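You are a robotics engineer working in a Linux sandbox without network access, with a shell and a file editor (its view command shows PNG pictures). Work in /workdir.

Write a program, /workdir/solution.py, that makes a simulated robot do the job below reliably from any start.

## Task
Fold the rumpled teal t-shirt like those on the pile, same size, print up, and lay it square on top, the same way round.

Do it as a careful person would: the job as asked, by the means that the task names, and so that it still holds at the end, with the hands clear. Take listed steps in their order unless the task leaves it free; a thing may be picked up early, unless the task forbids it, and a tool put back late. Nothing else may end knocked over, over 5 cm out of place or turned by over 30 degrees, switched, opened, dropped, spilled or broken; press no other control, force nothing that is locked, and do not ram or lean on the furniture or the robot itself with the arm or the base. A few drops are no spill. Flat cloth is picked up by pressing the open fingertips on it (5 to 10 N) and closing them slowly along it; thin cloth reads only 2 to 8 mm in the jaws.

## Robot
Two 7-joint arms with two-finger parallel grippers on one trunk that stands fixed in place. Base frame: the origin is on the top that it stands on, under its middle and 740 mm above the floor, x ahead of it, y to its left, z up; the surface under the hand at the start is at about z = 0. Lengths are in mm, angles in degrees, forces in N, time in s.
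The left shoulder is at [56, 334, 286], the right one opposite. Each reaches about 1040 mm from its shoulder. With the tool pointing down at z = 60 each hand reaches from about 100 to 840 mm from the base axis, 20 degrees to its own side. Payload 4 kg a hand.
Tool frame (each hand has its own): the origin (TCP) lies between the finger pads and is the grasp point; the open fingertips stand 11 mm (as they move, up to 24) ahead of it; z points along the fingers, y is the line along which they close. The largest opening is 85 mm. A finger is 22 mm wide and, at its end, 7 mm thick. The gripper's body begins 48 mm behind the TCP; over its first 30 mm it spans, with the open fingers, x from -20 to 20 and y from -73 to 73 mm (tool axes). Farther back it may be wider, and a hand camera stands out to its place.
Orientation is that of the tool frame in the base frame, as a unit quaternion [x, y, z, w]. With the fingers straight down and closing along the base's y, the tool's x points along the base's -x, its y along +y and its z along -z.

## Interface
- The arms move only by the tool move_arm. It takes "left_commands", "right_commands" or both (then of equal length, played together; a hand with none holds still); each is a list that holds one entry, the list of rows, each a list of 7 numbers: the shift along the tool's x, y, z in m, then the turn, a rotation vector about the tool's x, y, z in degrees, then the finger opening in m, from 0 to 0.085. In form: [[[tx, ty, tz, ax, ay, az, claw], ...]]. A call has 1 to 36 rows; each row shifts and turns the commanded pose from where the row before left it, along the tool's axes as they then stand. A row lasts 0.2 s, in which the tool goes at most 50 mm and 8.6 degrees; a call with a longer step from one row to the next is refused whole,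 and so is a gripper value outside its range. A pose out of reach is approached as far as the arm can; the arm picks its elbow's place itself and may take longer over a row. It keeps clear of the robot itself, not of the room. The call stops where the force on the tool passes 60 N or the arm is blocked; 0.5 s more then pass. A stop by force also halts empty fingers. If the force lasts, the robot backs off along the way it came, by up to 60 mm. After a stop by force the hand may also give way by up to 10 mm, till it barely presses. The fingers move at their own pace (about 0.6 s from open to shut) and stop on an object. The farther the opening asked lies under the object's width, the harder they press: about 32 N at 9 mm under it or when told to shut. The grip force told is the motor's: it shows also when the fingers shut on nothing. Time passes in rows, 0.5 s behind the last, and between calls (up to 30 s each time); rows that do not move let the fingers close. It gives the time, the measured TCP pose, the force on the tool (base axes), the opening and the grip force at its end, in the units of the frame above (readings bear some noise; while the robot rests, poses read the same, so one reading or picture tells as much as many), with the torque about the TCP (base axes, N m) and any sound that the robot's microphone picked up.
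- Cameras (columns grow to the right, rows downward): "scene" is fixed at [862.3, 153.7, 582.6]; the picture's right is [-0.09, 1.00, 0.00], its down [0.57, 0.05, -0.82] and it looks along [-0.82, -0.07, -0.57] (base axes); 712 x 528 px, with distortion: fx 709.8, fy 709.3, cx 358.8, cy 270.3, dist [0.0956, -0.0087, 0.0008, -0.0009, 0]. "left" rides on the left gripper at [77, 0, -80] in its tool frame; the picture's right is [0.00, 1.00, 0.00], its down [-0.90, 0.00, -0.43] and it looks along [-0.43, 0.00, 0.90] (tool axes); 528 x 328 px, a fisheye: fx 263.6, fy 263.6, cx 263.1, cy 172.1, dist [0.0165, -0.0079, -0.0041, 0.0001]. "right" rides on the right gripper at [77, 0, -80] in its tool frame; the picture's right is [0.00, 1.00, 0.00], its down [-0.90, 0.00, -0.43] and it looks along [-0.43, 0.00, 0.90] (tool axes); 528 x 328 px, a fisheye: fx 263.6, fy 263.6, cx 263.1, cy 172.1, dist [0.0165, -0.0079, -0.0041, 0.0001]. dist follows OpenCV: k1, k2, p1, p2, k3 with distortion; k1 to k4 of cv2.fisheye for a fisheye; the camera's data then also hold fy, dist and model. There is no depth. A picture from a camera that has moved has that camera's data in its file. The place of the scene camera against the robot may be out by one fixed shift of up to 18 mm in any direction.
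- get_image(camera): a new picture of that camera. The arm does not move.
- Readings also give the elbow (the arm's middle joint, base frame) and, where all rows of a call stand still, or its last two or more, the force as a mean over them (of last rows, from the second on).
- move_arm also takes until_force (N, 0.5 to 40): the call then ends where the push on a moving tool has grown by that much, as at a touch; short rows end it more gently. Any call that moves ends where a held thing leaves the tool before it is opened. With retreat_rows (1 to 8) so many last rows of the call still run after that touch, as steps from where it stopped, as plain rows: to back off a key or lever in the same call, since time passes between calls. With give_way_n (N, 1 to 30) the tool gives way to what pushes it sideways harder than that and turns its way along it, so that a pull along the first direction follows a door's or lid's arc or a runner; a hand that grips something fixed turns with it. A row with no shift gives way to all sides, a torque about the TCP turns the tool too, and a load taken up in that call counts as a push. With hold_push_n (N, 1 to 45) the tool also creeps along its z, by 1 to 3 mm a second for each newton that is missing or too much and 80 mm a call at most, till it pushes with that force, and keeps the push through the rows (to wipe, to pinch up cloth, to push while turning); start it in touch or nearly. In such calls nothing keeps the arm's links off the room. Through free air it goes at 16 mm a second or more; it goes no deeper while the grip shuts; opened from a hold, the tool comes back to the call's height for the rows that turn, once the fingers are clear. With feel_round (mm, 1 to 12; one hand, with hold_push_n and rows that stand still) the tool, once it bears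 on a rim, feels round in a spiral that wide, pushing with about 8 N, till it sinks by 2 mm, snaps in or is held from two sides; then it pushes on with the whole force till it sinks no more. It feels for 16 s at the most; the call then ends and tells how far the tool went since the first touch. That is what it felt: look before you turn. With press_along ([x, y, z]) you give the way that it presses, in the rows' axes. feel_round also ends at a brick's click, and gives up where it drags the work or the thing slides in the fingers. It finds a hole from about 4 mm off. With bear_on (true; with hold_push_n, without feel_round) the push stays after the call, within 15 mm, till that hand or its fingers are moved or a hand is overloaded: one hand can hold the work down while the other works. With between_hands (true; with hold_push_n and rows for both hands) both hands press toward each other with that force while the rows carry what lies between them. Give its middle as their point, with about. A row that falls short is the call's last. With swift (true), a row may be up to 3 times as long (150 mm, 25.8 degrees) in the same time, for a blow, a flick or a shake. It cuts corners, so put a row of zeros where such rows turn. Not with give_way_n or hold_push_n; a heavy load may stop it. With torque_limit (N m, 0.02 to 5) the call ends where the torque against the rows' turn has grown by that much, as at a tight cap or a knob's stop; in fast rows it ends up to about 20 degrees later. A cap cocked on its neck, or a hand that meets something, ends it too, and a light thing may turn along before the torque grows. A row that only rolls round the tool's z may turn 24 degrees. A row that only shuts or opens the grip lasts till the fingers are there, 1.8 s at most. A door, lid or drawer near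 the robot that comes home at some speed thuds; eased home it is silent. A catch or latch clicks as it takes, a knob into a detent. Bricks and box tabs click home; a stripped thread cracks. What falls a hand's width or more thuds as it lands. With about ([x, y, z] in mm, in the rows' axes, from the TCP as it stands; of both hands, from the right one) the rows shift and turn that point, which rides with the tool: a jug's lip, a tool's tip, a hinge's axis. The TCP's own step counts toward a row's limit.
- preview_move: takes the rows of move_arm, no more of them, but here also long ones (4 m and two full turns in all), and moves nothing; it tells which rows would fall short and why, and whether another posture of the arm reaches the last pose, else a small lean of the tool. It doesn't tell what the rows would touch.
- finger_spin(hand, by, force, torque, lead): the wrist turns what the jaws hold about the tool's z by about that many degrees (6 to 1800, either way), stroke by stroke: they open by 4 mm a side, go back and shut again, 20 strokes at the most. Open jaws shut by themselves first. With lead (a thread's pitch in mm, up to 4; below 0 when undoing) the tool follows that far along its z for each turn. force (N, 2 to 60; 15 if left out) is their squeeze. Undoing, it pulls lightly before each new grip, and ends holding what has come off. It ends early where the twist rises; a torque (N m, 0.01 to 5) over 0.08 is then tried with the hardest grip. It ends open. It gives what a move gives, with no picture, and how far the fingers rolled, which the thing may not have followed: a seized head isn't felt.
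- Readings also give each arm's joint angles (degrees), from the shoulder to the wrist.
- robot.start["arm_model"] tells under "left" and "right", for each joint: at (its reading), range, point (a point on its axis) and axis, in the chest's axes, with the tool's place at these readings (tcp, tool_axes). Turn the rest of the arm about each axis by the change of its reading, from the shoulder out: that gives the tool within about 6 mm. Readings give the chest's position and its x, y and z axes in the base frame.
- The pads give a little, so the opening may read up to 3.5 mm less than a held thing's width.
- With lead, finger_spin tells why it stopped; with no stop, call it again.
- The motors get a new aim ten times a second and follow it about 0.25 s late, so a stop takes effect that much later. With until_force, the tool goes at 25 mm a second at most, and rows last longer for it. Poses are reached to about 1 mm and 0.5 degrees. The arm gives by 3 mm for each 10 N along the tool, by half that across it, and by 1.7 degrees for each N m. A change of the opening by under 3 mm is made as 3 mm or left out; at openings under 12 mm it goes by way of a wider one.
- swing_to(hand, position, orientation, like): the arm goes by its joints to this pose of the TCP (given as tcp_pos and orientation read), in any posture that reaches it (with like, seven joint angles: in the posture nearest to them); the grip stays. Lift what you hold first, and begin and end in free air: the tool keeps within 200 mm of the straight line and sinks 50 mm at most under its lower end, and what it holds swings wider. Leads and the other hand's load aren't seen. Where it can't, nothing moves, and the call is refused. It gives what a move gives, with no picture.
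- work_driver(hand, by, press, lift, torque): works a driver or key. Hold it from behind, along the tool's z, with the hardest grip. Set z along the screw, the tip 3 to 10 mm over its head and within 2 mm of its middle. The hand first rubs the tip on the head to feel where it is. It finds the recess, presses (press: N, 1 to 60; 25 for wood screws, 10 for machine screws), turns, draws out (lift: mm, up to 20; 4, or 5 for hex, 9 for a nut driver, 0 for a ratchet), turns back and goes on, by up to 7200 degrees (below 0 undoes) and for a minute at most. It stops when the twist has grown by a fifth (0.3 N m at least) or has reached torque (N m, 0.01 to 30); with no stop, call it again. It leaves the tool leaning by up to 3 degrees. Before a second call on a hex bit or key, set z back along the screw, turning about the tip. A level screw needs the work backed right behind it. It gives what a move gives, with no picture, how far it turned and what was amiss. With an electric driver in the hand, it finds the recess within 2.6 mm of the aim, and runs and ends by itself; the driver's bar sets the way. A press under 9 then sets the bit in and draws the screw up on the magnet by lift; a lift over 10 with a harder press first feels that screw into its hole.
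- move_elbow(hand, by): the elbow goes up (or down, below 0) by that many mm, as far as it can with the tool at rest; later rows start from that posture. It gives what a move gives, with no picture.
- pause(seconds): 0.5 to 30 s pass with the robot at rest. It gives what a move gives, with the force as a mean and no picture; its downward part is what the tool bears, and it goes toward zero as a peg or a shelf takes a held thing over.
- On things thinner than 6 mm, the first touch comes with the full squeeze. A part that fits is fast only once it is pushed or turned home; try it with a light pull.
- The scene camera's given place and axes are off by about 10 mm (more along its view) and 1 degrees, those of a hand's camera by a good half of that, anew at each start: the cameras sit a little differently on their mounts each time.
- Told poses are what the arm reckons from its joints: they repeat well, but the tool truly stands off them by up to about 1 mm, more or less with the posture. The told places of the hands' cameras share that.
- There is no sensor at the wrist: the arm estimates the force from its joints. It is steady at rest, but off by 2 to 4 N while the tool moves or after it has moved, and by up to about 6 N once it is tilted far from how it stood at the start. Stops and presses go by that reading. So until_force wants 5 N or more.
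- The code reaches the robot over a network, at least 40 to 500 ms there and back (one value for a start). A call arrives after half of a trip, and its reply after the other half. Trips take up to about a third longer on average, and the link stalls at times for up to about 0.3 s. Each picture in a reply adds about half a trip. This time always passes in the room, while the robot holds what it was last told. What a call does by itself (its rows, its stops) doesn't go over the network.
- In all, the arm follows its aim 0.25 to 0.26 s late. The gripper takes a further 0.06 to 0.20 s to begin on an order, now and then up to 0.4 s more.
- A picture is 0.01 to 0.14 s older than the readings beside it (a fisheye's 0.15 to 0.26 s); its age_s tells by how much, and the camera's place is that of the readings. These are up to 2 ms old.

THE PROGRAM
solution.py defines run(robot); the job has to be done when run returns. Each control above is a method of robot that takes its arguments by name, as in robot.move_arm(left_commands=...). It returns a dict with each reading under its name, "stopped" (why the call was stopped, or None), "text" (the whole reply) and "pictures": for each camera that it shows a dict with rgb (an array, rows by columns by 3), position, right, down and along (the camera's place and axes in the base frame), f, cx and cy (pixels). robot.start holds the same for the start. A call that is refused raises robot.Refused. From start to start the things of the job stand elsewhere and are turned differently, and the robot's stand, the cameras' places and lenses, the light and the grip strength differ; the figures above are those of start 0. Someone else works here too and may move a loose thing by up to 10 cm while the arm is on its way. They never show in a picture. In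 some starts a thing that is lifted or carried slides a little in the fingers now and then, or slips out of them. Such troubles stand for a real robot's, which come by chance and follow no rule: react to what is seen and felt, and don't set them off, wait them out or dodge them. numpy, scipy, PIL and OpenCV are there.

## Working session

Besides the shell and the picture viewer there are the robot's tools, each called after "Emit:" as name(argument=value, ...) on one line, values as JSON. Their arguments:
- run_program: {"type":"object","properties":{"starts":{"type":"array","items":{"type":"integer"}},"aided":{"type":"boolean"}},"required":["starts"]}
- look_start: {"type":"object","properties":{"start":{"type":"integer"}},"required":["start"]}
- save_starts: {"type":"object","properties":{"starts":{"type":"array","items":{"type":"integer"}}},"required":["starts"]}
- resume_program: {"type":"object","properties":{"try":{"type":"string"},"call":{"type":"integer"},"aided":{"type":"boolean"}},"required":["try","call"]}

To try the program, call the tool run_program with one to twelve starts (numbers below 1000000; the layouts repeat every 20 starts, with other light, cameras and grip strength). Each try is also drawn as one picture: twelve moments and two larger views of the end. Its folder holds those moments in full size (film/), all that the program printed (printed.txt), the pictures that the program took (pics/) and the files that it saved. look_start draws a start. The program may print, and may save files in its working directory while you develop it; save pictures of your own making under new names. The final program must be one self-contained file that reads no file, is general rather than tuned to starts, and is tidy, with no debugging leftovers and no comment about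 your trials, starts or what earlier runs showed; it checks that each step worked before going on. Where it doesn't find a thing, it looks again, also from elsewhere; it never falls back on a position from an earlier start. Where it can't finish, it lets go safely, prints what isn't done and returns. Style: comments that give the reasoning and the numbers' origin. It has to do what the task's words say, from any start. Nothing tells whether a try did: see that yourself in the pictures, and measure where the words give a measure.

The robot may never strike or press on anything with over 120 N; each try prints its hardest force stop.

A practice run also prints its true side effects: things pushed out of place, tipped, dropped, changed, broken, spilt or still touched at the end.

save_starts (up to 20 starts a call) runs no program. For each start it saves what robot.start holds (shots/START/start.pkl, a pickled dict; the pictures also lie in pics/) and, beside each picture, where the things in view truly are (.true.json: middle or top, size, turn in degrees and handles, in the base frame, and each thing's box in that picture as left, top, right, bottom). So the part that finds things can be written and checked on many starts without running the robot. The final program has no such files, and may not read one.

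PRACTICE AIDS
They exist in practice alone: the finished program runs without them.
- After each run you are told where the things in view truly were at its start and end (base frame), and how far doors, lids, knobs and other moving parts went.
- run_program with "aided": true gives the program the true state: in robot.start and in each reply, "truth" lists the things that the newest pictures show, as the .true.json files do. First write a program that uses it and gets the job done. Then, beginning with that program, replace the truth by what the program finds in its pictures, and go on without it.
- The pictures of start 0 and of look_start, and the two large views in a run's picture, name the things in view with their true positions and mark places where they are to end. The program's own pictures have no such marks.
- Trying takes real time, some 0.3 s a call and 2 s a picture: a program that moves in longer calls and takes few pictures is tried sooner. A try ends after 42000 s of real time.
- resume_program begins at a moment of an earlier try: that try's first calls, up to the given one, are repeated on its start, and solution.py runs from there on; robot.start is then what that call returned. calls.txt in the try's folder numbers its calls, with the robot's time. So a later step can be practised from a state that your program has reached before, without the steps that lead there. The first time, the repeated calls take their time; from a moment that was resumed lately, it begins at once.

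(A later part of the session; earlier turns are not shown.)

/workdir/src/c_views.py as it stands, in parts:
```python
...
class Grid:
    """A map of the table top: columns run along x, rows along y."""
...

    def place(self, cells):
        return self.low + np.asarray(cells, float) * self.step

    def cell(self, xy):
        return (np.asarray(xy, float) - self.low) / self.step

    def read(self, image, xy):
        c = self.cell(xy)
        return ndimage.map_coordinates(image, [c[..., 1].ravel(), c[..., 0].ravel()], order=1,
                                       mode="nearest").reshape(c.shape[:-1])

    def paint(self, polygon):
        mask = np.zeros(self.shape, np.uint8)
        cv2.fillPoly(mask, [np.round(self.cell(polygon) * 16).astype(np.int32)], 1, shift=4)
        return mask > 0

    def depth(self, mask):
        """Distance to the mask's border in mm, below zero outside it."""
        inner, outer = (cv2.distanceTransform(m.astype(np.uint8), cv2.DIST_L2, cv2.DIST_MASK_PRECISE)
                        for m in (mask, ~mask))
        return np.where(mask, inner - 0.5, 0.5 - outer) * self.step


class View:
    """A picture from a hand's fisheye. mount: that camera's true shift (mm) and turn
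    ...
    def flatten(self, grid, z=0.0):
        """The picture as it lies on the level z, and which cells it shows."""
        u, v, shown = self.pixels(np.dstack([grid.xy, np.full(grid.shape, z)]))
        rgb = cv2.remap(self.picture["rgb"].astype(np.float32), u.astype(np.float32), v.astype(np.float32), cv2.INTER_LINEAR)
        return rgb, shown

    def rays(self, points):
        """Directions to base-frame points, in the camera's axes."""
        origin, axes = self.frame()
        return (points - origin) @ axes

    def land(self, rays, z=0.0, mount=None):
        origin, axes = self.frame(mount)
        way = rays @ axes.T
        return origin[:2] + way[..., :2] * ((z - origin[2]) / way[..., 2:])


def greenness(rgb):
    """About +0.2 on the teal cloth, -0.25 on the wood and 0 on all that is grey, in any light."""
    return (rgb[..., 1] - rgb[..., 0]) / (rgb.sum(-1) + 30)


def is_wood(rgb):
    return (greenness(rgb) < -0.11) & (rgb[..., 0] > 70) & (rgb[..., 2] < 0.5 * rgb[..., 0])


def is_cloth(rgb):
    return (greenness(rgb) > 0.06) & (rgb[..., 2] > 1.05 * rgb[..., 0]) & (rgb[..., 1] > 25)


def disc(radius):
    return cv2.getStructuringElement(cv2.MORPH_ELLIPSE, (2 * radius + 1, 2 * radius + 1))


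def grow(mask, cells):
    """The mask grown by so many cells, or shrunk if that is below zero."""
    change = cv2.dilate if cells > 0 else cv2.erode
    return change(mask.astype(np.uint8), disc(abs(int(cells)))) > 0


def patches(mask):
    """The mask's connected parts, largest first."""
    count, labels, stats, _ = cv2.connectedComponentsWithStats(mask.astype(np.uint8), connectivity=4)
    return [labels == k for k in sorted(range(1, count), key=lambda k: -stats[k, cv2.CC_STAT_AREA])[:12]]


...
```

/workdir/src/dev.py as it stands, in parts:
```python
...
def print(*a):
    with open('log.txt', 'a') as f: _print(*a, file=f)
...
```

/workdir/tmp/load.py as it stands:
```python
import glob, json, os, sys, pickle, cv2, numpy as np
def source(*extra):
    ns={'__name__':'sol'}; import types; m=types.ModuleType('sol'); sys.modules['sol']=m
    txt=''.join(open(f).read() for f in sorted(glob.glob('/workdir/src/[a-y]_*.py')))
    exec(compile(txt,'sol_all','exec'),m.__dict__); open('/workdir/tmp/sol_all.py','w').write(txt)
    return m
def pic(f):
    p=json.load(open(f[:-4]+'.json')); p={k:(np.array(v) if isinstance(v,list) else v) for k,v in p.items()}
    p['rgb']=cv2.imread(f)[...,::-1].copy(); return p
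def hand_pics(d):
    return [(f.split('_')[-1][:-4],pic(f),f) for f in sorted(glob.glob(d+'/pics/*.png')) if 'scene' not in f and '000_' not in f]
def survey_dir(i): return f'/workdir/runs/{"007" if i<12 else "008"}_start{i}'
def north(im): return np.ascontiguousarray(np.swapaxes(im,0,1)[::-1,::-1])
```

View /workdir/tmp/a.png

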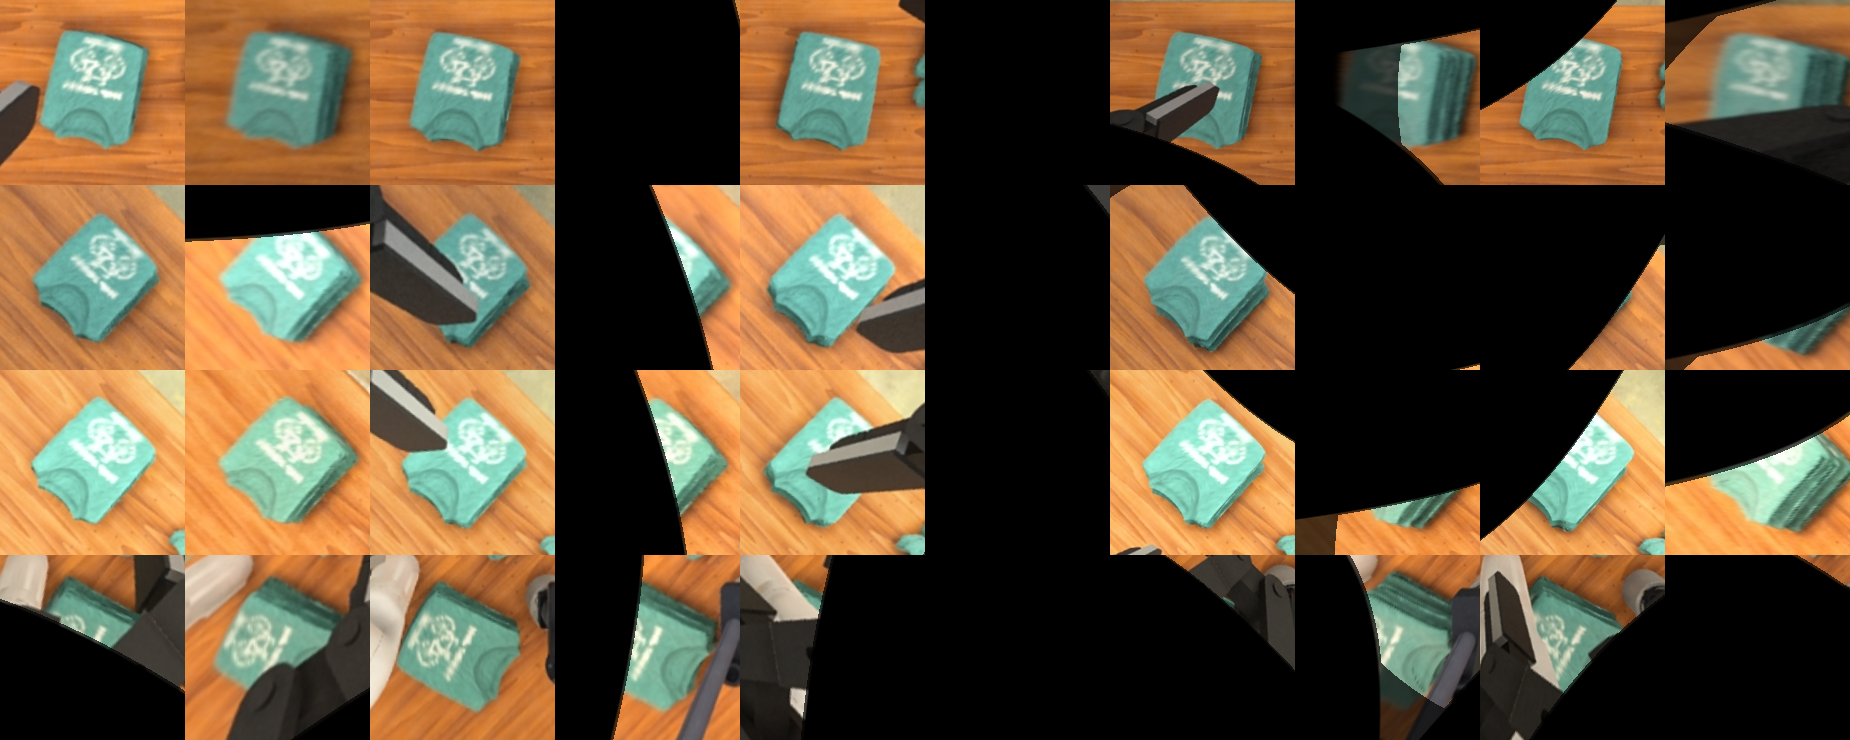

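```bash
cd /workdir; mkdir -p old; mv src/b_arms.py src/b_reach.py old/
cat > src/a_head.py <<'E'
"""Fold a rumpled t-shirt like those on the pile and lay it on top of them."""
import itertools
from dataclasses import dataclass, replace

import cv2
import numpy as np
from scipy import ndimage, optimize, spatial
from scipy.spatial.transform import Rotation

HANDS = ("left", "right")
SIDE = {"left": 1, "right": -1}
OTHER = {"left": "right", "right": "left"}
UP = np.array([0.0, 0.0, 1.0])


class Trouble(Exception):
    """A step did not come off."""


def norm(v):
    return np.sqrt((np.asarray(v) ** 2).sum(-1))


def dot(a, b):
    return (a * b).sum(-1)


def unit(v):
    return v / np.maximum(norm(v), 1e-9)[..., None]


def toward(degrees):
    return np.stack([np.cos(np.radians(degrees)), np.sin(np.radians(degrees))], -1)


def bearing(v):
    return np.degrees(np.arctan2(v[..., 1], v[..., 0]))


def wrap(degrees, period=360.0):
    return (degrees + period / 2) % period - period / 2


def left_of(v):
    return np.stack([-v[..., 1], v[..., 0]], -1)


def at(xy, z):
    xy = np.asarray(xy, float)[..., :2]
    return np.concatenate([xy, np.broadcast_to(z, xy.shape[:-1])[..., None]], -1)


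def excess(v):
    return np.maximum(v, 0.0)


@dataclass
class Place:
    """A frame on the table: 'along' runs toward the heading, 'across' to the left of that."""
    origin: np.ndarray
    heading: float

    def world(self, points):
        points, way = np.asarray(points, float), toward(self.heading)
        return self.origin + points[..., :1] * way + points[..., 1:2] * left_of(way)

    def local(self, xy):
        offset, way = np.asarray(xy, float)[..., :2] - self.origin, toward(self.heading)
        return np.stack([dot(offset, way), dot(offset, left_of(way))], -1)


@dataclass
class Box(Place):
    """A folded shirt or a pile of them, about its middle, heading from the fold to the collar."""
    length: float
    width: float
    top: float

    def corners(self, margin=0.0):
        return self.world(np.array([(1, 1), (-1, 1), (-1, -1), (1, -1)]) * (self.length / 2 + margin, self.width / 2 + margin))

    def distance(self, xy):
        over = np.abs(self.local(xy)) - (self.length / 2, self.width / 2)
        return norm(excess(over)) + np.minimum(over.max(-1), 0)
E
cat > src/b_body.py <<'E'


# ---------------------------------------------------------------- the robot's body

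# From the arm model: where the arms stand, then shoulder height, upper arm, forearm, and wrist to TCP.
FOOT = {"left": np.array([60.0, 330.0]), "right": np.array([60.0, -330.0])}
SHOULDER_Z, UPPER_ARM, FOREARM, HAND = 286.0, 421.0, 314.0, 310.0
# Shut fingertips stand this far ahead of the TCP; they are 22 mm wide.
FINGERTIP, FINGER_HALF_WIDTH = 24.3, 11.0
# Balls (x, y, z in tool axes, radius) round fingers, knuckles, body, camera, wrist module and wrist.
HULL = np.array([(0, 22, -8, 20), (0, -22, -8, 20), (0, 35, -60, 26), (0, -35, -60, 26), (0, 0, -110, 46),
                 (77, 0, -85, 28), (50, 0, -165, 46), (0, 0, -175, 50), (0, 0, -240, 52), (0, 0, -310, 62)], float)
# Three more balls lie along the forearm, up to the elbow, and two along the upper arm.
RADII = np.concatenate([HULL[:, 3], [60, 62, 70, 65, 62]])
# The arms' columns and the mast between them: (place, radius, height).
POSTS = [(FOOT["left"], 52.0, 340.0), (FOOT["right"], 52.0, 340.0), (np.zeros(2), 52.0, 130.0), (np.zeros(2), 32.0, 2000.0)]


def tool_axes(heading, lean):
    """The tool's axes, as columns. heading: the side on which its camera rides; lean: the level
    direction in which the fingers point, as long as their angle from the plumb line. Takes arrays."""
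    angle = np.radians(norm(lean))
    z = at(np.radians(lean) * np.sinc(angle / np.pi)[..., None], -np.cos(angle))
    level = at(toward(heading), 0.0)
    x = level - (dot(level, z) / (1 - z[..., 2]))[..., None] * (z - UP)
    return np.stack([x, np.cross(z, x), z], -1)


@dataclass
class Pose:
    p: np.ndarray
    heading: float
    lean: np.ndarray
    gap: float

    def axes(self):
        return tool_axes(self.heading, self.lean)

    def blend(self, other, s):
        return Pose(self.p + (other.p - self.p) * s, self.heading + (other.heading - self.heading) * s,
                    self.lean + (other.lean - self.lean) * s, self.gap + (other.gap - self.gap) * s)

    def moved(self, shift, gap=None):
        return replace(self, p=self.p + shift, gap=self.gap if gap is None else gap)


def tcp_for(tip, axes):
    """The TCP at which the shut fingertips are over the point tip, with their lower corner at its height."""
    return tip - FINGERTIP * axes[..., 2] + UP * FINGER_HALF_WIDTH * np.abs(axes[..., 2, :1])


class Posture:
    """How an arm stands, elbow up, with its tool in the given pose. Takes arrays."""

    def __init__(self, hand, p, heading, axes):
        self.hand = hand
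        shoulder, fingers = at(FOOT[hand], SHOULDER_Z), axes[..., 2]
        wrist = p - HAND * fingers
        span = wrist - shoulder
        self.stretch, self.radius, azimuth = norm(span), norm(span[..., :2]), bearing(span)
        crook = np.arccos(np.clip((self.stretch ** 2 - UPPER_ARM ** 2 - FOREARM ** 2) / (2 * UPPER_ARM * FOREARM), -1, 1))
        tilt = np.arctan2(self.radius, span[..., 2]) - np.arctan2(FOREARM * np.sin(crook), UPPER_ARM + FOREARM * np.cos(crook))
        outward, sideways = toward(azimuth), at(toward(azimuth + 90), 0.0)
        elbow = shoulder + UPPER_ARM * at(outward * np.sin(tilt)[..., None], np.cos(tilt))
        forearm = unit(wrist - elbow)
        hinge = unit(np.cross(forearm, fingers))
        self.bend = np.degrees(np.arccos(np.clip(dot(forearm, fingers), -1, 1)))
        self.twist = np.degrees(np.arctan2(dot(fingers, sideways), dot(fingers, np.cross(sideways, forearm))))
        roll = np.degrees(np.arctan2(dot(axes[..., 0], hinge), dot(axes[..., 0], np.cross(fingers, hinge))))
        # The heading counts whole turns, so that a way on which the last joint would wind up shows as such.
        self.roll = heading - azimuth + wrap(roll - heading + azimuth)
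        self.plane = azimuth, np.degrees(tilt), np.degrees(crook)
        links = [wrist + (elbow - wrist) * s for s in (1 / 3, 2 / 3, 1)] + [shoulder + (elbow - shoulder) * s for s in (2 / 3, 1 / 3)]
        self.balls = np.concatenate([p[..., None, :] + HULL[:, :3] @ np.swapaxes(axes, -1, -2), np.stack(links, -2)], -2)

    def joints(self):
        (azimuth, tilt, crook), side = self.plane, SIDE[self.hand]
        return [float(q) for q in (-side * azimuth, tilt, 0, crook, side * self.twist, self.bend, -side * wrap(self.roll))]

    def faults(self, pile):
        """By how many mm or degrees the pose breaks each of its limits. The elbow's range allows a stretch of
        244 to 735 mm, the wrist bends 117 degrees and rolls 175; a straight wrist, or one over the shoulder,
        makes other joints whirl. The margins allow for the elbow's wandering off the top."""
        balls, hull = self.balls, len(HULL)
        overlaps = [RADII[2:] + 8 - balls[..., 2:, 2]]
        if pile is not None:
            overlaps.append(RADII[2:] + 8 - np.hypot(excess(pile.distance(balls[..., 2:, :])), excess(balls[..., 2:, 2] - pile.top)))
        for place, radius, height in POSTS:
            part = slice(hull) if place is FOOT[self.hand] else slice(None)
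            gap = np.hypot(norm(balls[..., part, :2] - place), excess(balls[..., part, 2] - height + radius))
            overlaps.append(RADII[part] + radius + 12 - gap)
        limits = [262 - self.stretch, self.stretch - 718, 150 - self.radius, 26 - self.bend, 2 * (self.bend - 108),
                  np.abs(self.roll) - 152, np.abs(self.twist) - 110, norm(excess(np.concatenate(overlaps, -1)))]
        return excess(np.stack(limits, -1))

    def clash(self, other):
        """By how many mm the two arms come too near each other."""
        apart = np.sqrt(excess(dot(self.balls, self.balls)[..., :, None] + dot(other.balls, other.balls)[..., None, :]
                               - 2 * self.balls @ np.swapaxes(other.balls, -1, -2)))
        return np.sqrt((excess(RADII[:, None] + RADII + 12 - apart) ** 2).sum((-1, -2)))


class Arms:
    """Sends poses to the arms and keeps track of what each was last told."""

    def __init__(self, robot):
        self.robot, self.now, self.aim = robot, robot.start, {}
        for h in HANDS:
            self.sync(h, min(85.0, self.width(h)))

    def width(self, h):
        return self.now[h + "_gripper_width"]

    def sync(self, h, gap):
        axes = Rotation.from_quat(self.now[h + "_orientation"]).as_matrix()
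        lean = unit(axes[:2, 2]) * np.degrees(np.arccos(np.clip(-axes[2, 2], -1, 1)))
        upright = Rotation.from_rotvec([-lean[1], lean[0], 0], degrees=True).as_matrix() @ axes
        near = self.aim[h].heading if h in self.aim else 0.0
        self.aim[h] = Pose(np.array(self.now[h + "_tcp_pos"], float), near + wrap(bearing(upright[:, 0]) - near), lean, gap)

    def chains(self, ways, pace=47.0, turn=8.0):
        """The ways (hand: poses) cut into steps that fit a row, both hands in time."""
        chains = {h: [self.aim[h]] for h in ways}
        for keys in zip(*ways.values()):
            legs = [(chains[h], chains[h][-1], key) for h, key in zip(ways, keys)]
            count = int(np.ceil(max(max(norm(b.p - a.p) / pace, (abs(b.heading - a.heading) + norm(b.lean - a.lean)) / turn, 0.5)
                                    for _, a, b in legs)))
            for chain, a, b in legs:
                chain += [a.blend(b, (i + 1) / count) for i in range(count)]
        return chains

    @staticmethod
    def rows(chains, first=0):
        def row(a, b):
            back = a.axes().T
            spin = Rotation.from_matrix(back @ b.axes()).as_rotvec(degrees=True)
            return [float(v) for v in (*(back @ (b.p - a.p) / 1000), *spin, np.clip(b.gap, 0, 85) / 1000)]
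        return {h + "_commands": [[row(a, b) for a, b in zip(chain[first:first + 36], chain[first + 1:])]]
                for h, chain in chains.items()}

    def can_play(self, ways):
        reply = self.robot.preview_move(**self.rows(self.chains(ways, pace=1000.0, turn=60.0)))
        return "every row is in reach" in reply["text"]

    def play(self, ways, pace=47.0, pressing=False):
        """Go through the poses. False if the move was cut short."""
        chains = self.chains(ways, pace)
        count = len(next(iter(chains.values()))) - 1
        for first in range(0, count, 36):
            self.now = self.robot.move_arm(**self.rows(chains, first))
            short = bool(self.now["stopped"]) or "out of reach" in self.now["text"]
            for h, chain in chains.items():
                self.aim[h] = chain[min(first + 36, count)]
                # A hand that presses stands off its aim, and the next rows count from the aim.
                if short or not pressing:
                    self.sync(h, self.aim[h].gap)
            if short:
                return False
        return True

    def swing(self, poses):
        """Go to these poses by the joints, one hand after the other, and with the elbows up."""
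        waiting, refusals = list(poses), 0
        while waiting:
            h = waiting.pop(0)
            pose, axes = poses[h], poses[h].axes()
            try:
                self.now = self.robot.swing_to(hand=h, position=pose.p.tolist(), orientation=Rotation.from_matrix(axes).as_quat().tolist(),
                                               like=Posture(h, pose.p, pose.heading, axes).joints())
            except self.robot.Refused as refusal:
                # The other hand may be in the way: let it go first.
                refusals += 1
                if refusals > 1 or not waiting:
                    raise Trouble(f"the {h} arm can't get there: {refusal}")
                waiting.append(h)
                continue
            self.aim[h] = replace(pose, gap=self.aim[h].gap)
            self.sync(h, self.aim[h].gap)
            if self.now["stopped"] or norm(self.aim[h].p - pose.p) > 15:
                raise Trouble(f"the {h} arm was stopped on its way")
E
cat > src/d_plan.py <<'E'


# ---------------------------------------------------------------- planning a move

@dataclass
class Grip:
    """What one pair of fingertips is to do with the cloth."""
    way: np.ndarray      # their path, from the pinch to the release
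    out: np.ndarray      # at each point of it, the bearing in which the held edge faces
    slack: float = 10.0  # by how many degrees the jaws may sit askew on that edge


# The hands come from this far above the pinch and leave to as far above the release.
HOVER = 130.0
# A tool's lean and twist are chosen at this many points: over the pinch, at it, on the way, at the release, over it.
KNOTS = 7


class Plan:
    """How the hands lean and twist along their ways so that they keep all limits and are otherwise as
    upright and as square to the cloth as may be. turns: quarter turns from each edge's bearing to the camera."""

    def __init__(self, grips, turns, pile):
        self.grips, self.turns, self.pile = grips, turns, pile
        count = len(next(iter(grips.values())).way)
        places = np.concatenate([[0], np.linspace(1, KNOTS - 2, count), [KNOTS - 1]])
        self.spread = excess(1 - np.abs(places[:, None] - np.arange(KNOTS)))
        size = len(grips) * KNOTS * 3
        probes = np.vstack([np.zeros(size), 0.05 * np.eye(size)])

        def slopes(x):
            r = self.misfits(x + probes)[0]
            return (r[1:] - r[0]).T / 0.05

        fit = optimize.least_squares(lambda x: self.misfits(x[None])[0][0], np.zeros(size), slopes,
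                                     x_scale=10.0, ftol=0.004, max_nfev=45)
        self.x, self.cost = fit.x, fit.cost
        self.fault = float(self.misfits(fit.x[None])[1].max())
        self.poses = {h: [Pose(*pose, 0.0) for pose in zip(p[0], heading[0], lean[0])]
                      for h, _, _, p, heading, lean, _ in self.tools(fit.x[None])}

    def tools(self, x):
        for h, knots in zip(self.grips, np.moveaxis(x.reshape(len(x), -1, KNOTS, 3), 1, 0)):
            grip, values = self.grips[h], self.spread @ knots
            tips = np.vstack([grip.way[0] + UP * HOVER, grip.way, grip.way[-1] + UP * HOVER])
            heading = np.pad(grip.out, 1, "edge") + 90 * self.turns[h] + values[..., 0]
            axes = tool_axes(heading, values[..., 1:])
            yield h, grip, knots, tcp_for(tips, axes), heading, values[..., 1:], axes

    def misfits(self, x):
        wishes, faults, postures = [], [], []
        for h, grip, knots, p, heading, lean, axes in self.tools(x):
            postures.append(Posture(h, p, heading, axes))
            faults.append(postures[-1].faults(self.pile).reshape(len(x), -1))
            # Both fingertips must reach the cloth at the pinch; a lean about the line between them does no harm up to 30 degrees.
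            cant, nod = (np.degrees(axes[:, 1, 2, k]) for k in (1, 0))
            faults.append(excess(np.stack([3 * (np.abs(cant) - 4), 2 * (np.abs(nod) - 30), np.abs(knots[:, 1, 0]) - 2.5 * grip.slack,
                                           norm(knots[:, -2, 1:]) - 55], -1)))
            wishes += [knots[..., 0] / [60, grip.slack, 45, 45, 45, 2 * grip.slack, 60], cant[:, None] / 3,
                       (knots[..., 1:] / np.array([50, 20, 50, 50, 50, 22, 50])[:, None]).reshape(len(x), -1),
                       np.diff(knots, axis=1).reshape(len(x), -1) / 30]
        if len(postures) == 2:
            faults.append(postures[0].clash(postures[1]))
        faults = np.concatenate(faults, -1)
        return np.concatenate([faults / 2, *wishes], -1), faults


def awkwardness(hand, xy):
    """A quick guess at how hard it is for a hand to work at table height there, in mm."""
    own, mast, other = (norm(xy - place) for place in (FOOT[hand], np.zeros(2), FOOT[OTHER[hand]]))
    behind = excess(60 - xy[..., 0]) * (SIDE[hand] * xy[..., 1] < 150)
    return excess(290 - own) + excess(own - 700) + 2 * excess(150 - mast) + 2 * excess(170 - other) + 2 * behind


def pair_awkwardness(a, b):
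    """The same for the left hand at a and the right hand at b: the arms should not cross."""
    crossed = excess(wrap(np.abs(wrap(bearing(a - b) - 90))) - 100) * 5
    return awkwardness("left", a) + awkwardness("right", b) + crossed


def plan_move(grips, pile):
    """The best plan for one or two grips, whichever hand takes which. None if there is no sound one."""
    plans = []
    for hands in itertools.permutations(HANDS, len(grips)):
        chosen = dict(zip(hands, grips))
        ways = {h: grip.way[:, :2] for h, grip in chosen.items()}
        guess = pair_awkwardness(ways["left"], ways["right"]) if len(grips) == 2 else awkwardness(hands[0], ways[hands[0]])
        if guess.max() > 400:
            continue
        options = []
        for h, grip in chosen.items():
            roll = grip.out - bearing(ways[h] - FOOT[h])
            options.append([k for k in range(-7, 8, 2) if abs(roll[0] + 90 * k) < 160 + 2.5 * grip.slack
                            and np.abs(roll + 90 * k).max() < 230])
        plans += [Plan(chosen, dict(zip(hands, turns)), pile) for turns in itertools.product(*options)]
    # A fault of a few mm or degrees is within the margins of the limits.
    return min((plan for plan in plans if plan.fault < 4), key=lambda plan: plan.cost, default=None)
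E
cat > tmp/t6.py <<'E'
import sys; sys.path.insert(0,'tmp')
from load import *; import time
S=source(); np.set_printoptions(precision=0,suppress=True)
pile=S.Box(np.array([341,417.]),167,229,189,62)
def arc(p,q,out,z=12):
    a=np.linspace(0,np.pi,9); p=np.array(p,float);q=np.array(q,float); d=S.norm(q-p)/2
    return S.Grip(S.at(p+(q-p)*((1-np.cos(a))/2)[:,None],0.75*d*np.sin(a)+z*a/np.pi),np.full(9,out))
def show(gs):
    t=time.time(); pl=S.plan_move(gs,pile); print('t',round(time.time()-t,2),pl and (pl.cost,pl.fault,pl.turns))
    if pl:
        for h,ps in pl.poses.items():
            for p in ps[0:2]+ps[-2:]: print(' ',h,p.p,round(p.heading),p.lean,np.array(S.Posture(h,p.p,p.heading,p.axes()).joints()))
show([arc((425,185),(425,-60),90),arc((143,102),(143,20),90)])
show([arc((148,34),(510,34),180),arc((148,-90),(510,-90),180)])
show([arc((520,34),(160,34),0),arc((520,-90),(160,-90),0)])
E
python3 tmp/t6.py
```

```text
t 0.85 (np.float64(0.0040457073029460285), 0.010977254194294517, {'left': -1, 'right': -1})
  left [425. 185. 154.] 0 [-0. -0.] [ 22.  23.   0. 110.  -0.  48. -21.]
  left [425. 185.  24.] 0 [-0. -0.] [ 22.  38.   0. 116.  -0.  26. -21.]
  left [425. -60.  36.] 0 [-0.  0.] [ 47.  48.   0.  87.  -0.  45. -47.]
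  left [425. -60. 166.] 0 [-0.  0.] [ 47.  37.   0.  80.  -0.  63. -47.]
  right [143. 102. 154.] 0 [-0. -0.] [ 79.  27.   0. 101.  -0.  52. -79.]
  right [143. 102.  24.] 0 [-0. -0.] [ 79.  41.   0. 108.  -0.  31. -79.]
  right [143.  21.  36.] 0 [-0. -2.] [ 77.  35.   0. 121.  -0.  26. -77.]
  right [143.  20. 166.] 0 [-0. -1.] [ 77.  18.   0. 113.  -0.  49. -77.]
t 2.1 (np.float64(9.883633935065369), 2.5853076963792354, {'left': -1, 'right': -1})
  left [151.  40. 156.] 78 [ -7. -14.] [  59.    8.    0.  134.  -26.   32. -115.]
  left [154.  42.  27.] 63 [-15. -18.] [ 48.  36.   0. 142. -95.  23. -16.]
  left [510.  38.  38.] 90 [ -0. -10.] [  28.   46.    0.   93.  -15.   38. -106.]
  left [510.  38. 168.] 90 [ -0. -10.] [  28.   35.    0.   86.  -11.   55. -112.]
  right [148. -90. 154.] 92 [-0.  1.] [ 70.   7.   0. 133.  -0.  40.  23.]
  right [148. -85.  26.] 94 [  1. -11.] [ 75.  34.   0. 131.   9.  25.  10.]
  right [510. -93.  37.] 90 [-0.  7.] [ 24.  44.   0.  96. -11.  37.  75.]
  right [510. -93. 167.] 90 [-0.  7.] [24. 32.  0. 90. -8. 55. 71.]
t 1.76 (np.float64(0.9015639160523695), 0.5776161755410882, {'left': 1, 'right': -1})
  left [520.  34. 154.] 90 [ 0. -1.] [  32.   39.    0.   79.   -1.   61. -122.]
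  left [520.  34.  25.] 90 [ 0. -1.] [  32.   50.    0.   85.   -1.   44. -121.]
  left [166.  36.  36.] 94 [-15.  -6.] [  54.   34.    0.  130.  -39.   26. -112.]
  left [162.  35. 167.] 89 [-4. -1.] [  67.   12.    0.  123.   -5.   45. -152.]
  right [520. -90. 154.] -90 [0. 1.] [  27.   36.    0.   85.   -1.   58. -116.]
  right [520. -90.  24.] -90 [0. 1.] [  27.   47.    0.   92.   -1.   41. -116.]
  right [164. -88.  37.] -95 [-10.  -5.] [  60.   32.    0.  132.  -14.   25. -142.]
  right [161. -90. 166.] -89 [-2.  1.] [  65.    6.    0.  130.   -3.   44. -152.]
```

```bash
cd /workdir; python3 - <<'E'
import re
s=open('src/b_body.py').read()
s=s.replace("26 - self.bend,","18 - self.bend,").replace("np.abs(self.twist) - 110","np.abs(self.twist) - 70")
open('src/b_body.py','w').write(s)
s=open('src/d_plan.py').read()
s=s.replace('''        if len(postures) == 2:
            faults.append(postures[0].clash(postures[1]))
''','''        if len(postures) == 1:
            postures.append(PARKED[OTHER[h]].posture(OTHER[h]))
        faults.append(postures[0].clash(postures[1]))
''')
s=s.replace('''KNOTS = 7
''','''KNOTS = 7
# An idle hand waits high up on its own side.
PARKED = {h: Pose(at(FOOT[h] + 340 * toward(80 * SIDE[h]), 350.0), 80.0 * SIDE[h], np.zeros(2), 85.0) for h in HANDS}
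''')
open('src/d_plan.py','w').write(s)
s=open('src/b_body.py').read()
s=s.replace('''    def blend(self''','''    def posture(self, hand):
        return Posture(hand, self.p, self.heading, self.axes())

    def blend(self''')
s=s.replace('''            pose, axes = poses[h], poses[h].axes()
            try:
                self.now = self.robot.swing_to(hand=h, position=pose.p.tolist(), orientation=Rotation.from_matrix(axes).as_quat().tolist(),
                                               like=Posture(h, pose.p, pose.heading, axes).joints())''','''            pose = poses[h]
            try:
                self.now = self.robot.swing_to(hand=h, position=pose.p.tolist(), like=pose.posture(h).joints(),
                                               orientation=Rotation.from_matrix(pose.axes()).as_quat().tolist())''')
open('src/b_body.py','w').write(s)
s=open('src/c_views.py').read()
a=s.index('def is_wood'); b=s.index('def disc')
s=s[:a]+'''def is_wood(rgb):
    return (greenness(rgb) < -0.08) & (rgb[..., 0] > 60) & (rgb[..., 2] < 0.6 * rgb[..., 0])


def is_cloth(rgb):
    return (greenness(rgb) > 0.05) & (rgb[..., 2] > 1.05 * rgb[..., 0]) & (rgb[..., 1] > 25)


'''+s[b:]
s=s.replace('''    def place(self, cells):''','''    @classmethod
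    def round(cls, middle, reach, step):
        return cls(middle - reach, middle + reach, step)

    def place(self, cells):''')
open('src/c_views.py','w').write(s)
E
cat > src/e_sight.py <<'E'


# ---------------------------------------------------------------- what lies on the table

class Sight:
    """What several views agree on at the level z. A thing that stands higher covers different
    ground in each of them, so a cell is bare if any view shows wood there. hidden: a box to see past."""

    def __init__(self, views, grid, z, hidden=None):
        self.views, self.grid = views, grid
        self.wood, self.seen, teal = (np.zeros(grid.shape, bool) for _ in range(3))
        self.inks = []
        near = round(6 / grid.step)
        for view in views:
            rgb, shown = view.flatten(grid, z)
            if hidden is not None:
                block = np.vstack([at(hidden.corners(14), level) for level in (0.0, hidden.top + 4)])
                shadow = view.land(view.rays(block), z)
                shown &= ~grid.paint(shadow[spatial.ConvexHull(shadow).vertices])
            green, cloth = greenness(rgb), grow(grow(is_cloth(rgb) & shown, -1), 1)
            # The blurred border is cut half way between the two colours.
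            bare = shown & (green < -0.03) & grow(grow(is_wood(rgb), -1), near)
            whole = ndimage.binary_fill_holes(grow(grow(cloth, 2 * near), -2 * near)) & ~bare
            ink = np.zeros(grid.shape, bool)
            if cloth.any():
                ink = grow(whole, -near) & (green < 0.5 * np.median(green[cloth])) & (rgb[..., 0] > 1.3 * np.median(rgb[cloth, 0]))
            self.wood |= bare
            self.seen |= bare | grow(whole, 1)
            teal |= whole
            self.inks.append(ink)
        self.cloth = ndimage.binary_fill_holes(grow(teal, 1) & ~self.wood)
        self.ink = np.any(self.inks, 0) & self.cloth

    def pieces(self, least):
        """The pieces of cloth that cover at least so many square mm, largest first."""
        return [piece for piece in patches(grow(grow(self.cloth, -1), 1)) if piece.sum() * self.grid.step ** 2 > least]


def box_round(points, top=0.0):
    middle, (a, b), angle = cv2.minAreaRect(points.astype(np.float32))
    return Box(np.array(middle), angle + 90 * (b > a), max(a, b), min(a, b), top)


def print_level(views, middle):
    """The height at which the views agree on the print round that place, and how well they do (0 to 1)."""
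    grid = Grid.round(middle, 170, 2.5)

    def agreement(z):
        inks = [ndimage.gaussian_filter(ink.astype(float), 1.0).ravel() for ink in Sight(views, grid, z).inks if ink.sum() > 150]
        if len(inks) < 2:
            return 0.0
        inks = unit(np.array(inks))
        return float((inks @ inks.T)[np.triu_indices(len(inks), 1)].mean())

    rough = max(np.arange(0.0, 150, 10), key=agreement)
    return max((agreement(z), z) for z in rough + np.arange(-8, 9, 2))[::-1]


def folded_shirt(views, middle, top):
    """The folded shirt whose top lies at that height near that place; None if what is there isn't one."""
    sight = Sight(views, Grid.round(middle, 280, 1.5), top)
    for piece in sorted(sight.pieces(15000), key=lambda piece: norm(sight.grid.xy[piece].mean(0) - middle))[:1]:
        points, ink = sight.grid.xy[piece], sight.grid.xy[piece & sight.ink]
        box = box_round(points, top)
        if len(ink) < 200 or len(points) * sight.grid.step ** 2 < 0.82 * box.length * box.width:
            return None
        # The print begins below the collar and runs on to the fold, so it lies off the middle, away from the collar.
        offset = box.local(ink.mean(0))
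        if abs(offset[1]) > abs(offset[0]):
            box = replace(box, heading=box.heading + 90, length=box.width, width=box.length)
        return replace(box, heading=wrap(box.heading + 180 * (box.local(ink.mean(0))[0] > 0)))
    return None


class Table:
    """The table's top, and how much free room there is round each spot of it."""

    def __init__(self, views):
        self.grid = Grid((-900, -1200), (1200, 1200), 4.0)
        sight = Sight(views, self.grid, 0.0)
        wood = patches(grow(grow(sight.wood, -2), 2))
        if not wood:
            raise Trouble("no table in sight")
        self.box = box_round(self.grid.xy[wood[0]])
        top = self.box.distance(self.grid.xy) < 0
        self.pieces = [self.grid.xy[piece] for piece in sight.pieces(4000) if top[piece].mean() > 0.5]
        free = grow(grow(sight.wood | grow(sight.cloth, 3), 2), -2) | (self.box.distance(self.grid.xy) > -16)
        self.from_things = self.grid.depth(free)
        for place, radius, _ in POSTS:
            self.from_things = np.minimum(self.from_things, norm(self.grid.xy - place) - radius)

    def room(self, xy, pile, overhang=0.0):
        """How far xy is from the nearest thing in the way; the table's edge counts as lying farther out by overhang."""
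        cells = np.clip(np.rint(self.grid.cell(xy)).astype(int), 0, np.array(self.grid.shape[::-1]) - 1)
        return np.minimum.reduce([self.from_things[cells[..., 1], cells[..., 0]], pile.distance(xy) - 15, overhang - self.box.distance(xy)])


def viewpoints(target, pile, height, turn=0.0, apart=170.0):
    """Poses in which both cameras look down at the target, one from each side, with the fingers out of its way."""
    offsets = np.stack(np.meshgrid(*[np.arange(-600, 601, 30.0)] * 2), -1).reshape(-1, 2)
    poses, first = {}, None
    for h in sorted(HANDS, key=lambda h: norm(target - FOOT[h])):
        heading = np.full(len(offsets), bearing(target - FOOT[h]) + SIDE[h] * turn)
        # The middle of the view that the fingers leave free is 15 degrees off the tool's axis, toward them.
        lean = toward(heading) * (15 + np.degrees(np.arctan2(-dot(offsets, toward(heading)), height)))[:, None]
        axes = tool_axes(heading, lean)
        p = at(target + offsets, height) - axes @ np.array([77.0, 0.0, -80.0])
        posture = Posture(h, p, heading, axes)
        fault = posture.faults(pile).sum(-1) + (0 if first is None else posture.clash(first))
        k = np.argmin(norm(offsets - (0, SIDE[h] * apart)) + 30 * fault)
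        poses[h] = Pose(p[k], heading[k], lean[k], 85.0)
        first = poses[h].posture(h)
    return poses
E
cat > tmp/t7.py <<'E'
import sys; sys.path.insert(0,'tmp')
from load import *; import time
S=source(); np.set_printoptions(precision=0,suppress=True)
data=pickle.load(open('tmp/mounts.pkl','rb'))
out={}
for i in range(20):
    t=time.time()
    views=[S.View(p[0],p[1],data[i]['mounts'][p[0]]) for p in hand_pics(survey_dir(i))]
    T=S.Table(views); tr=[x for x in json.load(open(glob.glob(f'shots/{i}/pics/*scene.true.json')[0]))['things'] if x['centre'][2]>45]
    print(i,T.box,round(time.time()-t,1),tr and (tr[0]['centre'],tr[0]['yaw']+90))
    for p in T.pieces:
        z,a=S.print_level(views,p.mean(0)); b=S.folded_shirt(views,p.mean(0),z); print('    ',p.mean(0),len(p)*16,z,round(a,2),b,round(time.time()-t,1))
        if b: out[i]=dict(table=T,pile=b)
    if i in out: out[i]['heap']=[p for p in T.pieces if S.norm(p.mean(0)-out[i]['pile'].origin)>60][0]
pickle.dump(out,open('tmp/tables.pkl','wb'))
E
python3 tmp/t7.py 2>&1 | sed 's/np.float64//g; s/\(\.[0-9]\)[0-9]*/\1/g; s/origin=array//g'
```

```text
0 Box(([166., 104.]), heading=90.0, length=1423.9, width=779.9, top=0.0) 0.7 ([341.0, 417.0, 52.0], 167.0)
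     [340. 425.] 36784 58.0 0.7 Box(([346., 418.]), heading=(168.6), length=212.3, width=178.2, top=(58.0)) 1.7
     [405. 114.] 31584 122.0 0.3 None 2.6
1 Box(([214., 213.]), heading=46.2, length=1424.8, width=745.1, top=0.0) 0.7 ([536.0, 292.0, 52.0], 127.0)
     [544. 294.] 36384 60.0 0.5 Box(([535., 288.]), heading=(128.3), length=203.0, width=177.0, top=(60.0)) 1.6
     [292.   9.] 31424 8.0 0.0 None 2.5
2 Box(([ 194., -190.]), heading=90.0, length=1420.0, width=716.0, top=0.0) 0.6 ([364.0, 133.0, 52.0], 152.0)
     [363. 130.] 34112 56.0 0.8 Box(([363., 129.]), heading=(152.0), length=210.8, width=179.7, top=(56.0)) 1.5
     [ 376. -255.] 29872 8.0 0.0 None 2.4
3 Box(([168., 114.]), heading=46.3, length=1429.5, width=863.1, top=0.0) 0.6 ([600.0, 193.0, 52.0], 133.0)
     [607. 194.] 34880 52.0 0.6 Box(([598., 191.]), heading=(134.1), length=213.9, width=180.4, top=(52.0)) 1.6
     [286. -41.] 30624 8.0 0.0 None 2.4
4 Box(([289., 143.]), heading=45.2, length=1422.6, width=723.0, top=0.0) 0.7 ([607.0, 280.0, 52.0], 119.0)
     [618. 281.] 38064 56.0 0.7 Box(([603., 274.]), heading=(119.5), length=209.6, width=185.2, top=(56.0)) 1.7
     [386. -47.] 31088 8.0 0.0 None 2.7
5 Box(([202., 151.]), heading=45.9, length=1429.0, width=859.5, top=0.0) 0.6 ([531.0, 169.0, 52.0], 117.0)
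     [538. 168.] 35936 56.0 0.9 Box(([530., 164.]), heading=(116.9), length=206.4, width=179.6, top=(56.0)) 1.5
     [348. -14.] 30960 84.0 0.4 Box(([526., 163.]), heading=(119.1), length=152.9, width=157.7, top=(84.0)) 2.3
6 Box(([259., 180.]), heading=45.2, length=1432.7, width=730.9, top=0.0) 0.6 ([545.0, 284.0, 52.0], 136.0)
     [555. 287.] 35664 58.0 0.6 Box(([548., 281.]), heading=(136.3), length=207.3, width=180.7, top=(58.0)) 1.5
     [340. -13.] 29936 8.0 0.0 None 2.3
7 Box(([292., 203.]), heading=45.6, length=1425.1, width=805.9, top=0.0) 0.6 ([646.0, 324.0, 52.0], 145.0)
     [656. 326.] 36416 62.0 0.8 Box(([642., 316.]), heading=(146.3), length=205.5, width=181.3, top=(62.0)) 1.6
     [425.  76.] 31536 8.0 0.0 None 2.5
8 Box(([262., 243.]), heading=46.1, length=1436.0, width=808.4, top=0.0) 0.6 ([590.0, 339.0, 52.0], 116.0)
     [604. 346.] 38288 62.0 0.7 Box(([587., 332.]), heading=(116.5), length=205.2, width=183.1, top=(62.0)) 1.5
     [343.  92.] 31344 8.0 0.0 None 2.4
9 Box(([244., 184.]), heading=45.9, length=1426.0, width=752.9, top=0.0) 0.7 ([590.0, 300.0, 52.0], 129.0)
     [603. 303.] 35968 58.0 0.5 None 1.8
     [283.  22.] 30672 8.0 0.0 None 2.8
10 Box(([286., 140.]), heading=45.0, length=1417.0, width=721.2, top=0.0) 0.7 ([631.0, 258.0, 52.0], 161.0)
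     [643. 258.] 35664 56.0 0.7 Box(([631., 256.]), heading=(161.5), length=215.8, width=181.1, top=(56.0)) 1.7
     [394. -41.] 31328 8.0 0.0 None 2.6
11 Box(([277., 222.]), heading=46.1, length=1432.5, width=763.4, top=0.0) 0.7 ([618.0, 352.0, 52.0], 127.0)
     [633. 357.] 37872 58.0 0.8 Box(([617., 346.]), heading=(127.2), length=209.4, width=187.2, top=(58.0)) 1.6
     [371.  65.] 31456 8.0 0.0 None 2.6
12 Box(([312., 258.]), heading=45.0, length=1417.0, width=857.0, top=0.0) 0.7 ([661.0, 357.0, 52.0], 135.0)
     [676. 361.] 38704 58.0 0.6 Box(([660., 349.]), heading=(136.2), length=210.2, width=190.4, top=(58.0)) 1.6
     [470.  19.] 31616 8.0 0.0 None 2.6
13 Box(([ 164., -192.]), heading=90.0, length=1423.9, width=783.9, top=0.0) 0.7 ([334.0, 139.0, 52.0], 195.0)
     [335. 139.] 34336 58.0 0.7 Box(([334., 139.]), heading=(-163.4), length=212.1, width=177.4, top=(58.0)) 1.6
     [ 404. -216.] 30672 8.0 0.0 None 2.5
14 Box(([257., 178.]), heading=45.2, length=1431.4, width=725.4, top=0.0) 0.6 ([506.0, 341.0, 52.0], 145.0)
     [511. 348.] 34416 56.0 0.5 Box(([508., 337.]), heading=(145.2), length=208.1, width=179.2, top=(56.0)) 1.5
     [330.  60.] 29376 8.0 0.0 None 2.3
15 Box(([68., 76.]), heading=45.7, length=1423.5, width=764.7, top=0.0) 0.6 ([273.0, 188.0, 52.0], 148.0)
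     [272. 187.] 34576 58.0 0.7 Box(([277., 184.]), heading=(149.0), length=209.6, width=178.0, top=(58.0)) 1.5
     [164. -57.] 30880 140.0 0.5 None 2.4
16 Box(([216., 141.]), heading=45.6, length=1423.4, width=735.4, top=0.0) 0.6 ([502.0, 334.0, 52.0], 148.0)
     [506. 337.] 35408 54.0 0.7 Box(([504., 331.]), heading=(148.3), length=211.2, width=182.6, top=(54.0)) 1.5
     [305.  18.] 30832 8.0 0.0 None 2.3
17 Box(([245.,  54.]), heading=90.4, length=1418.6, width=719.5, top=0.0) 0.6 ([377.0, 374.0, 52.0], 180.0)
     [378. 381.] 36048 56.0 0.8 Box(([377., 375.]), heading=(-180.0), length=215.9, width=181.4, top=(56.0)) 1.6
     [443.  57.] 30896 8.0 0.0 None 2.4
18 Box(([  13., -164.]), heading=135.4, length=1483.9, width=965.6, top=0.0) 0.7 []
     [-110.  206.] 46160 58.0 0.5 Box(([-75., 189.]), heading=(-118.2), length=212.5, width=196.4, top=(58.0)) 1.6
     [213.  67.] 29712 8.0 0.0 None 2.4
19 Box(([320., 175.]), heading=45.2, length=1408.5, width=722.1, top=0.0) 0.6 ([643.0, 330.0, 52.0], 156.0)
     [655. 331.] 37120 56.0 0.9 Box(([642., 323.]), heading=(156.0), length=214.7, width=185.3, top=(56.0)) 1.6
     [366.  36.] 30832 8.0 0.0 None 2.4
```

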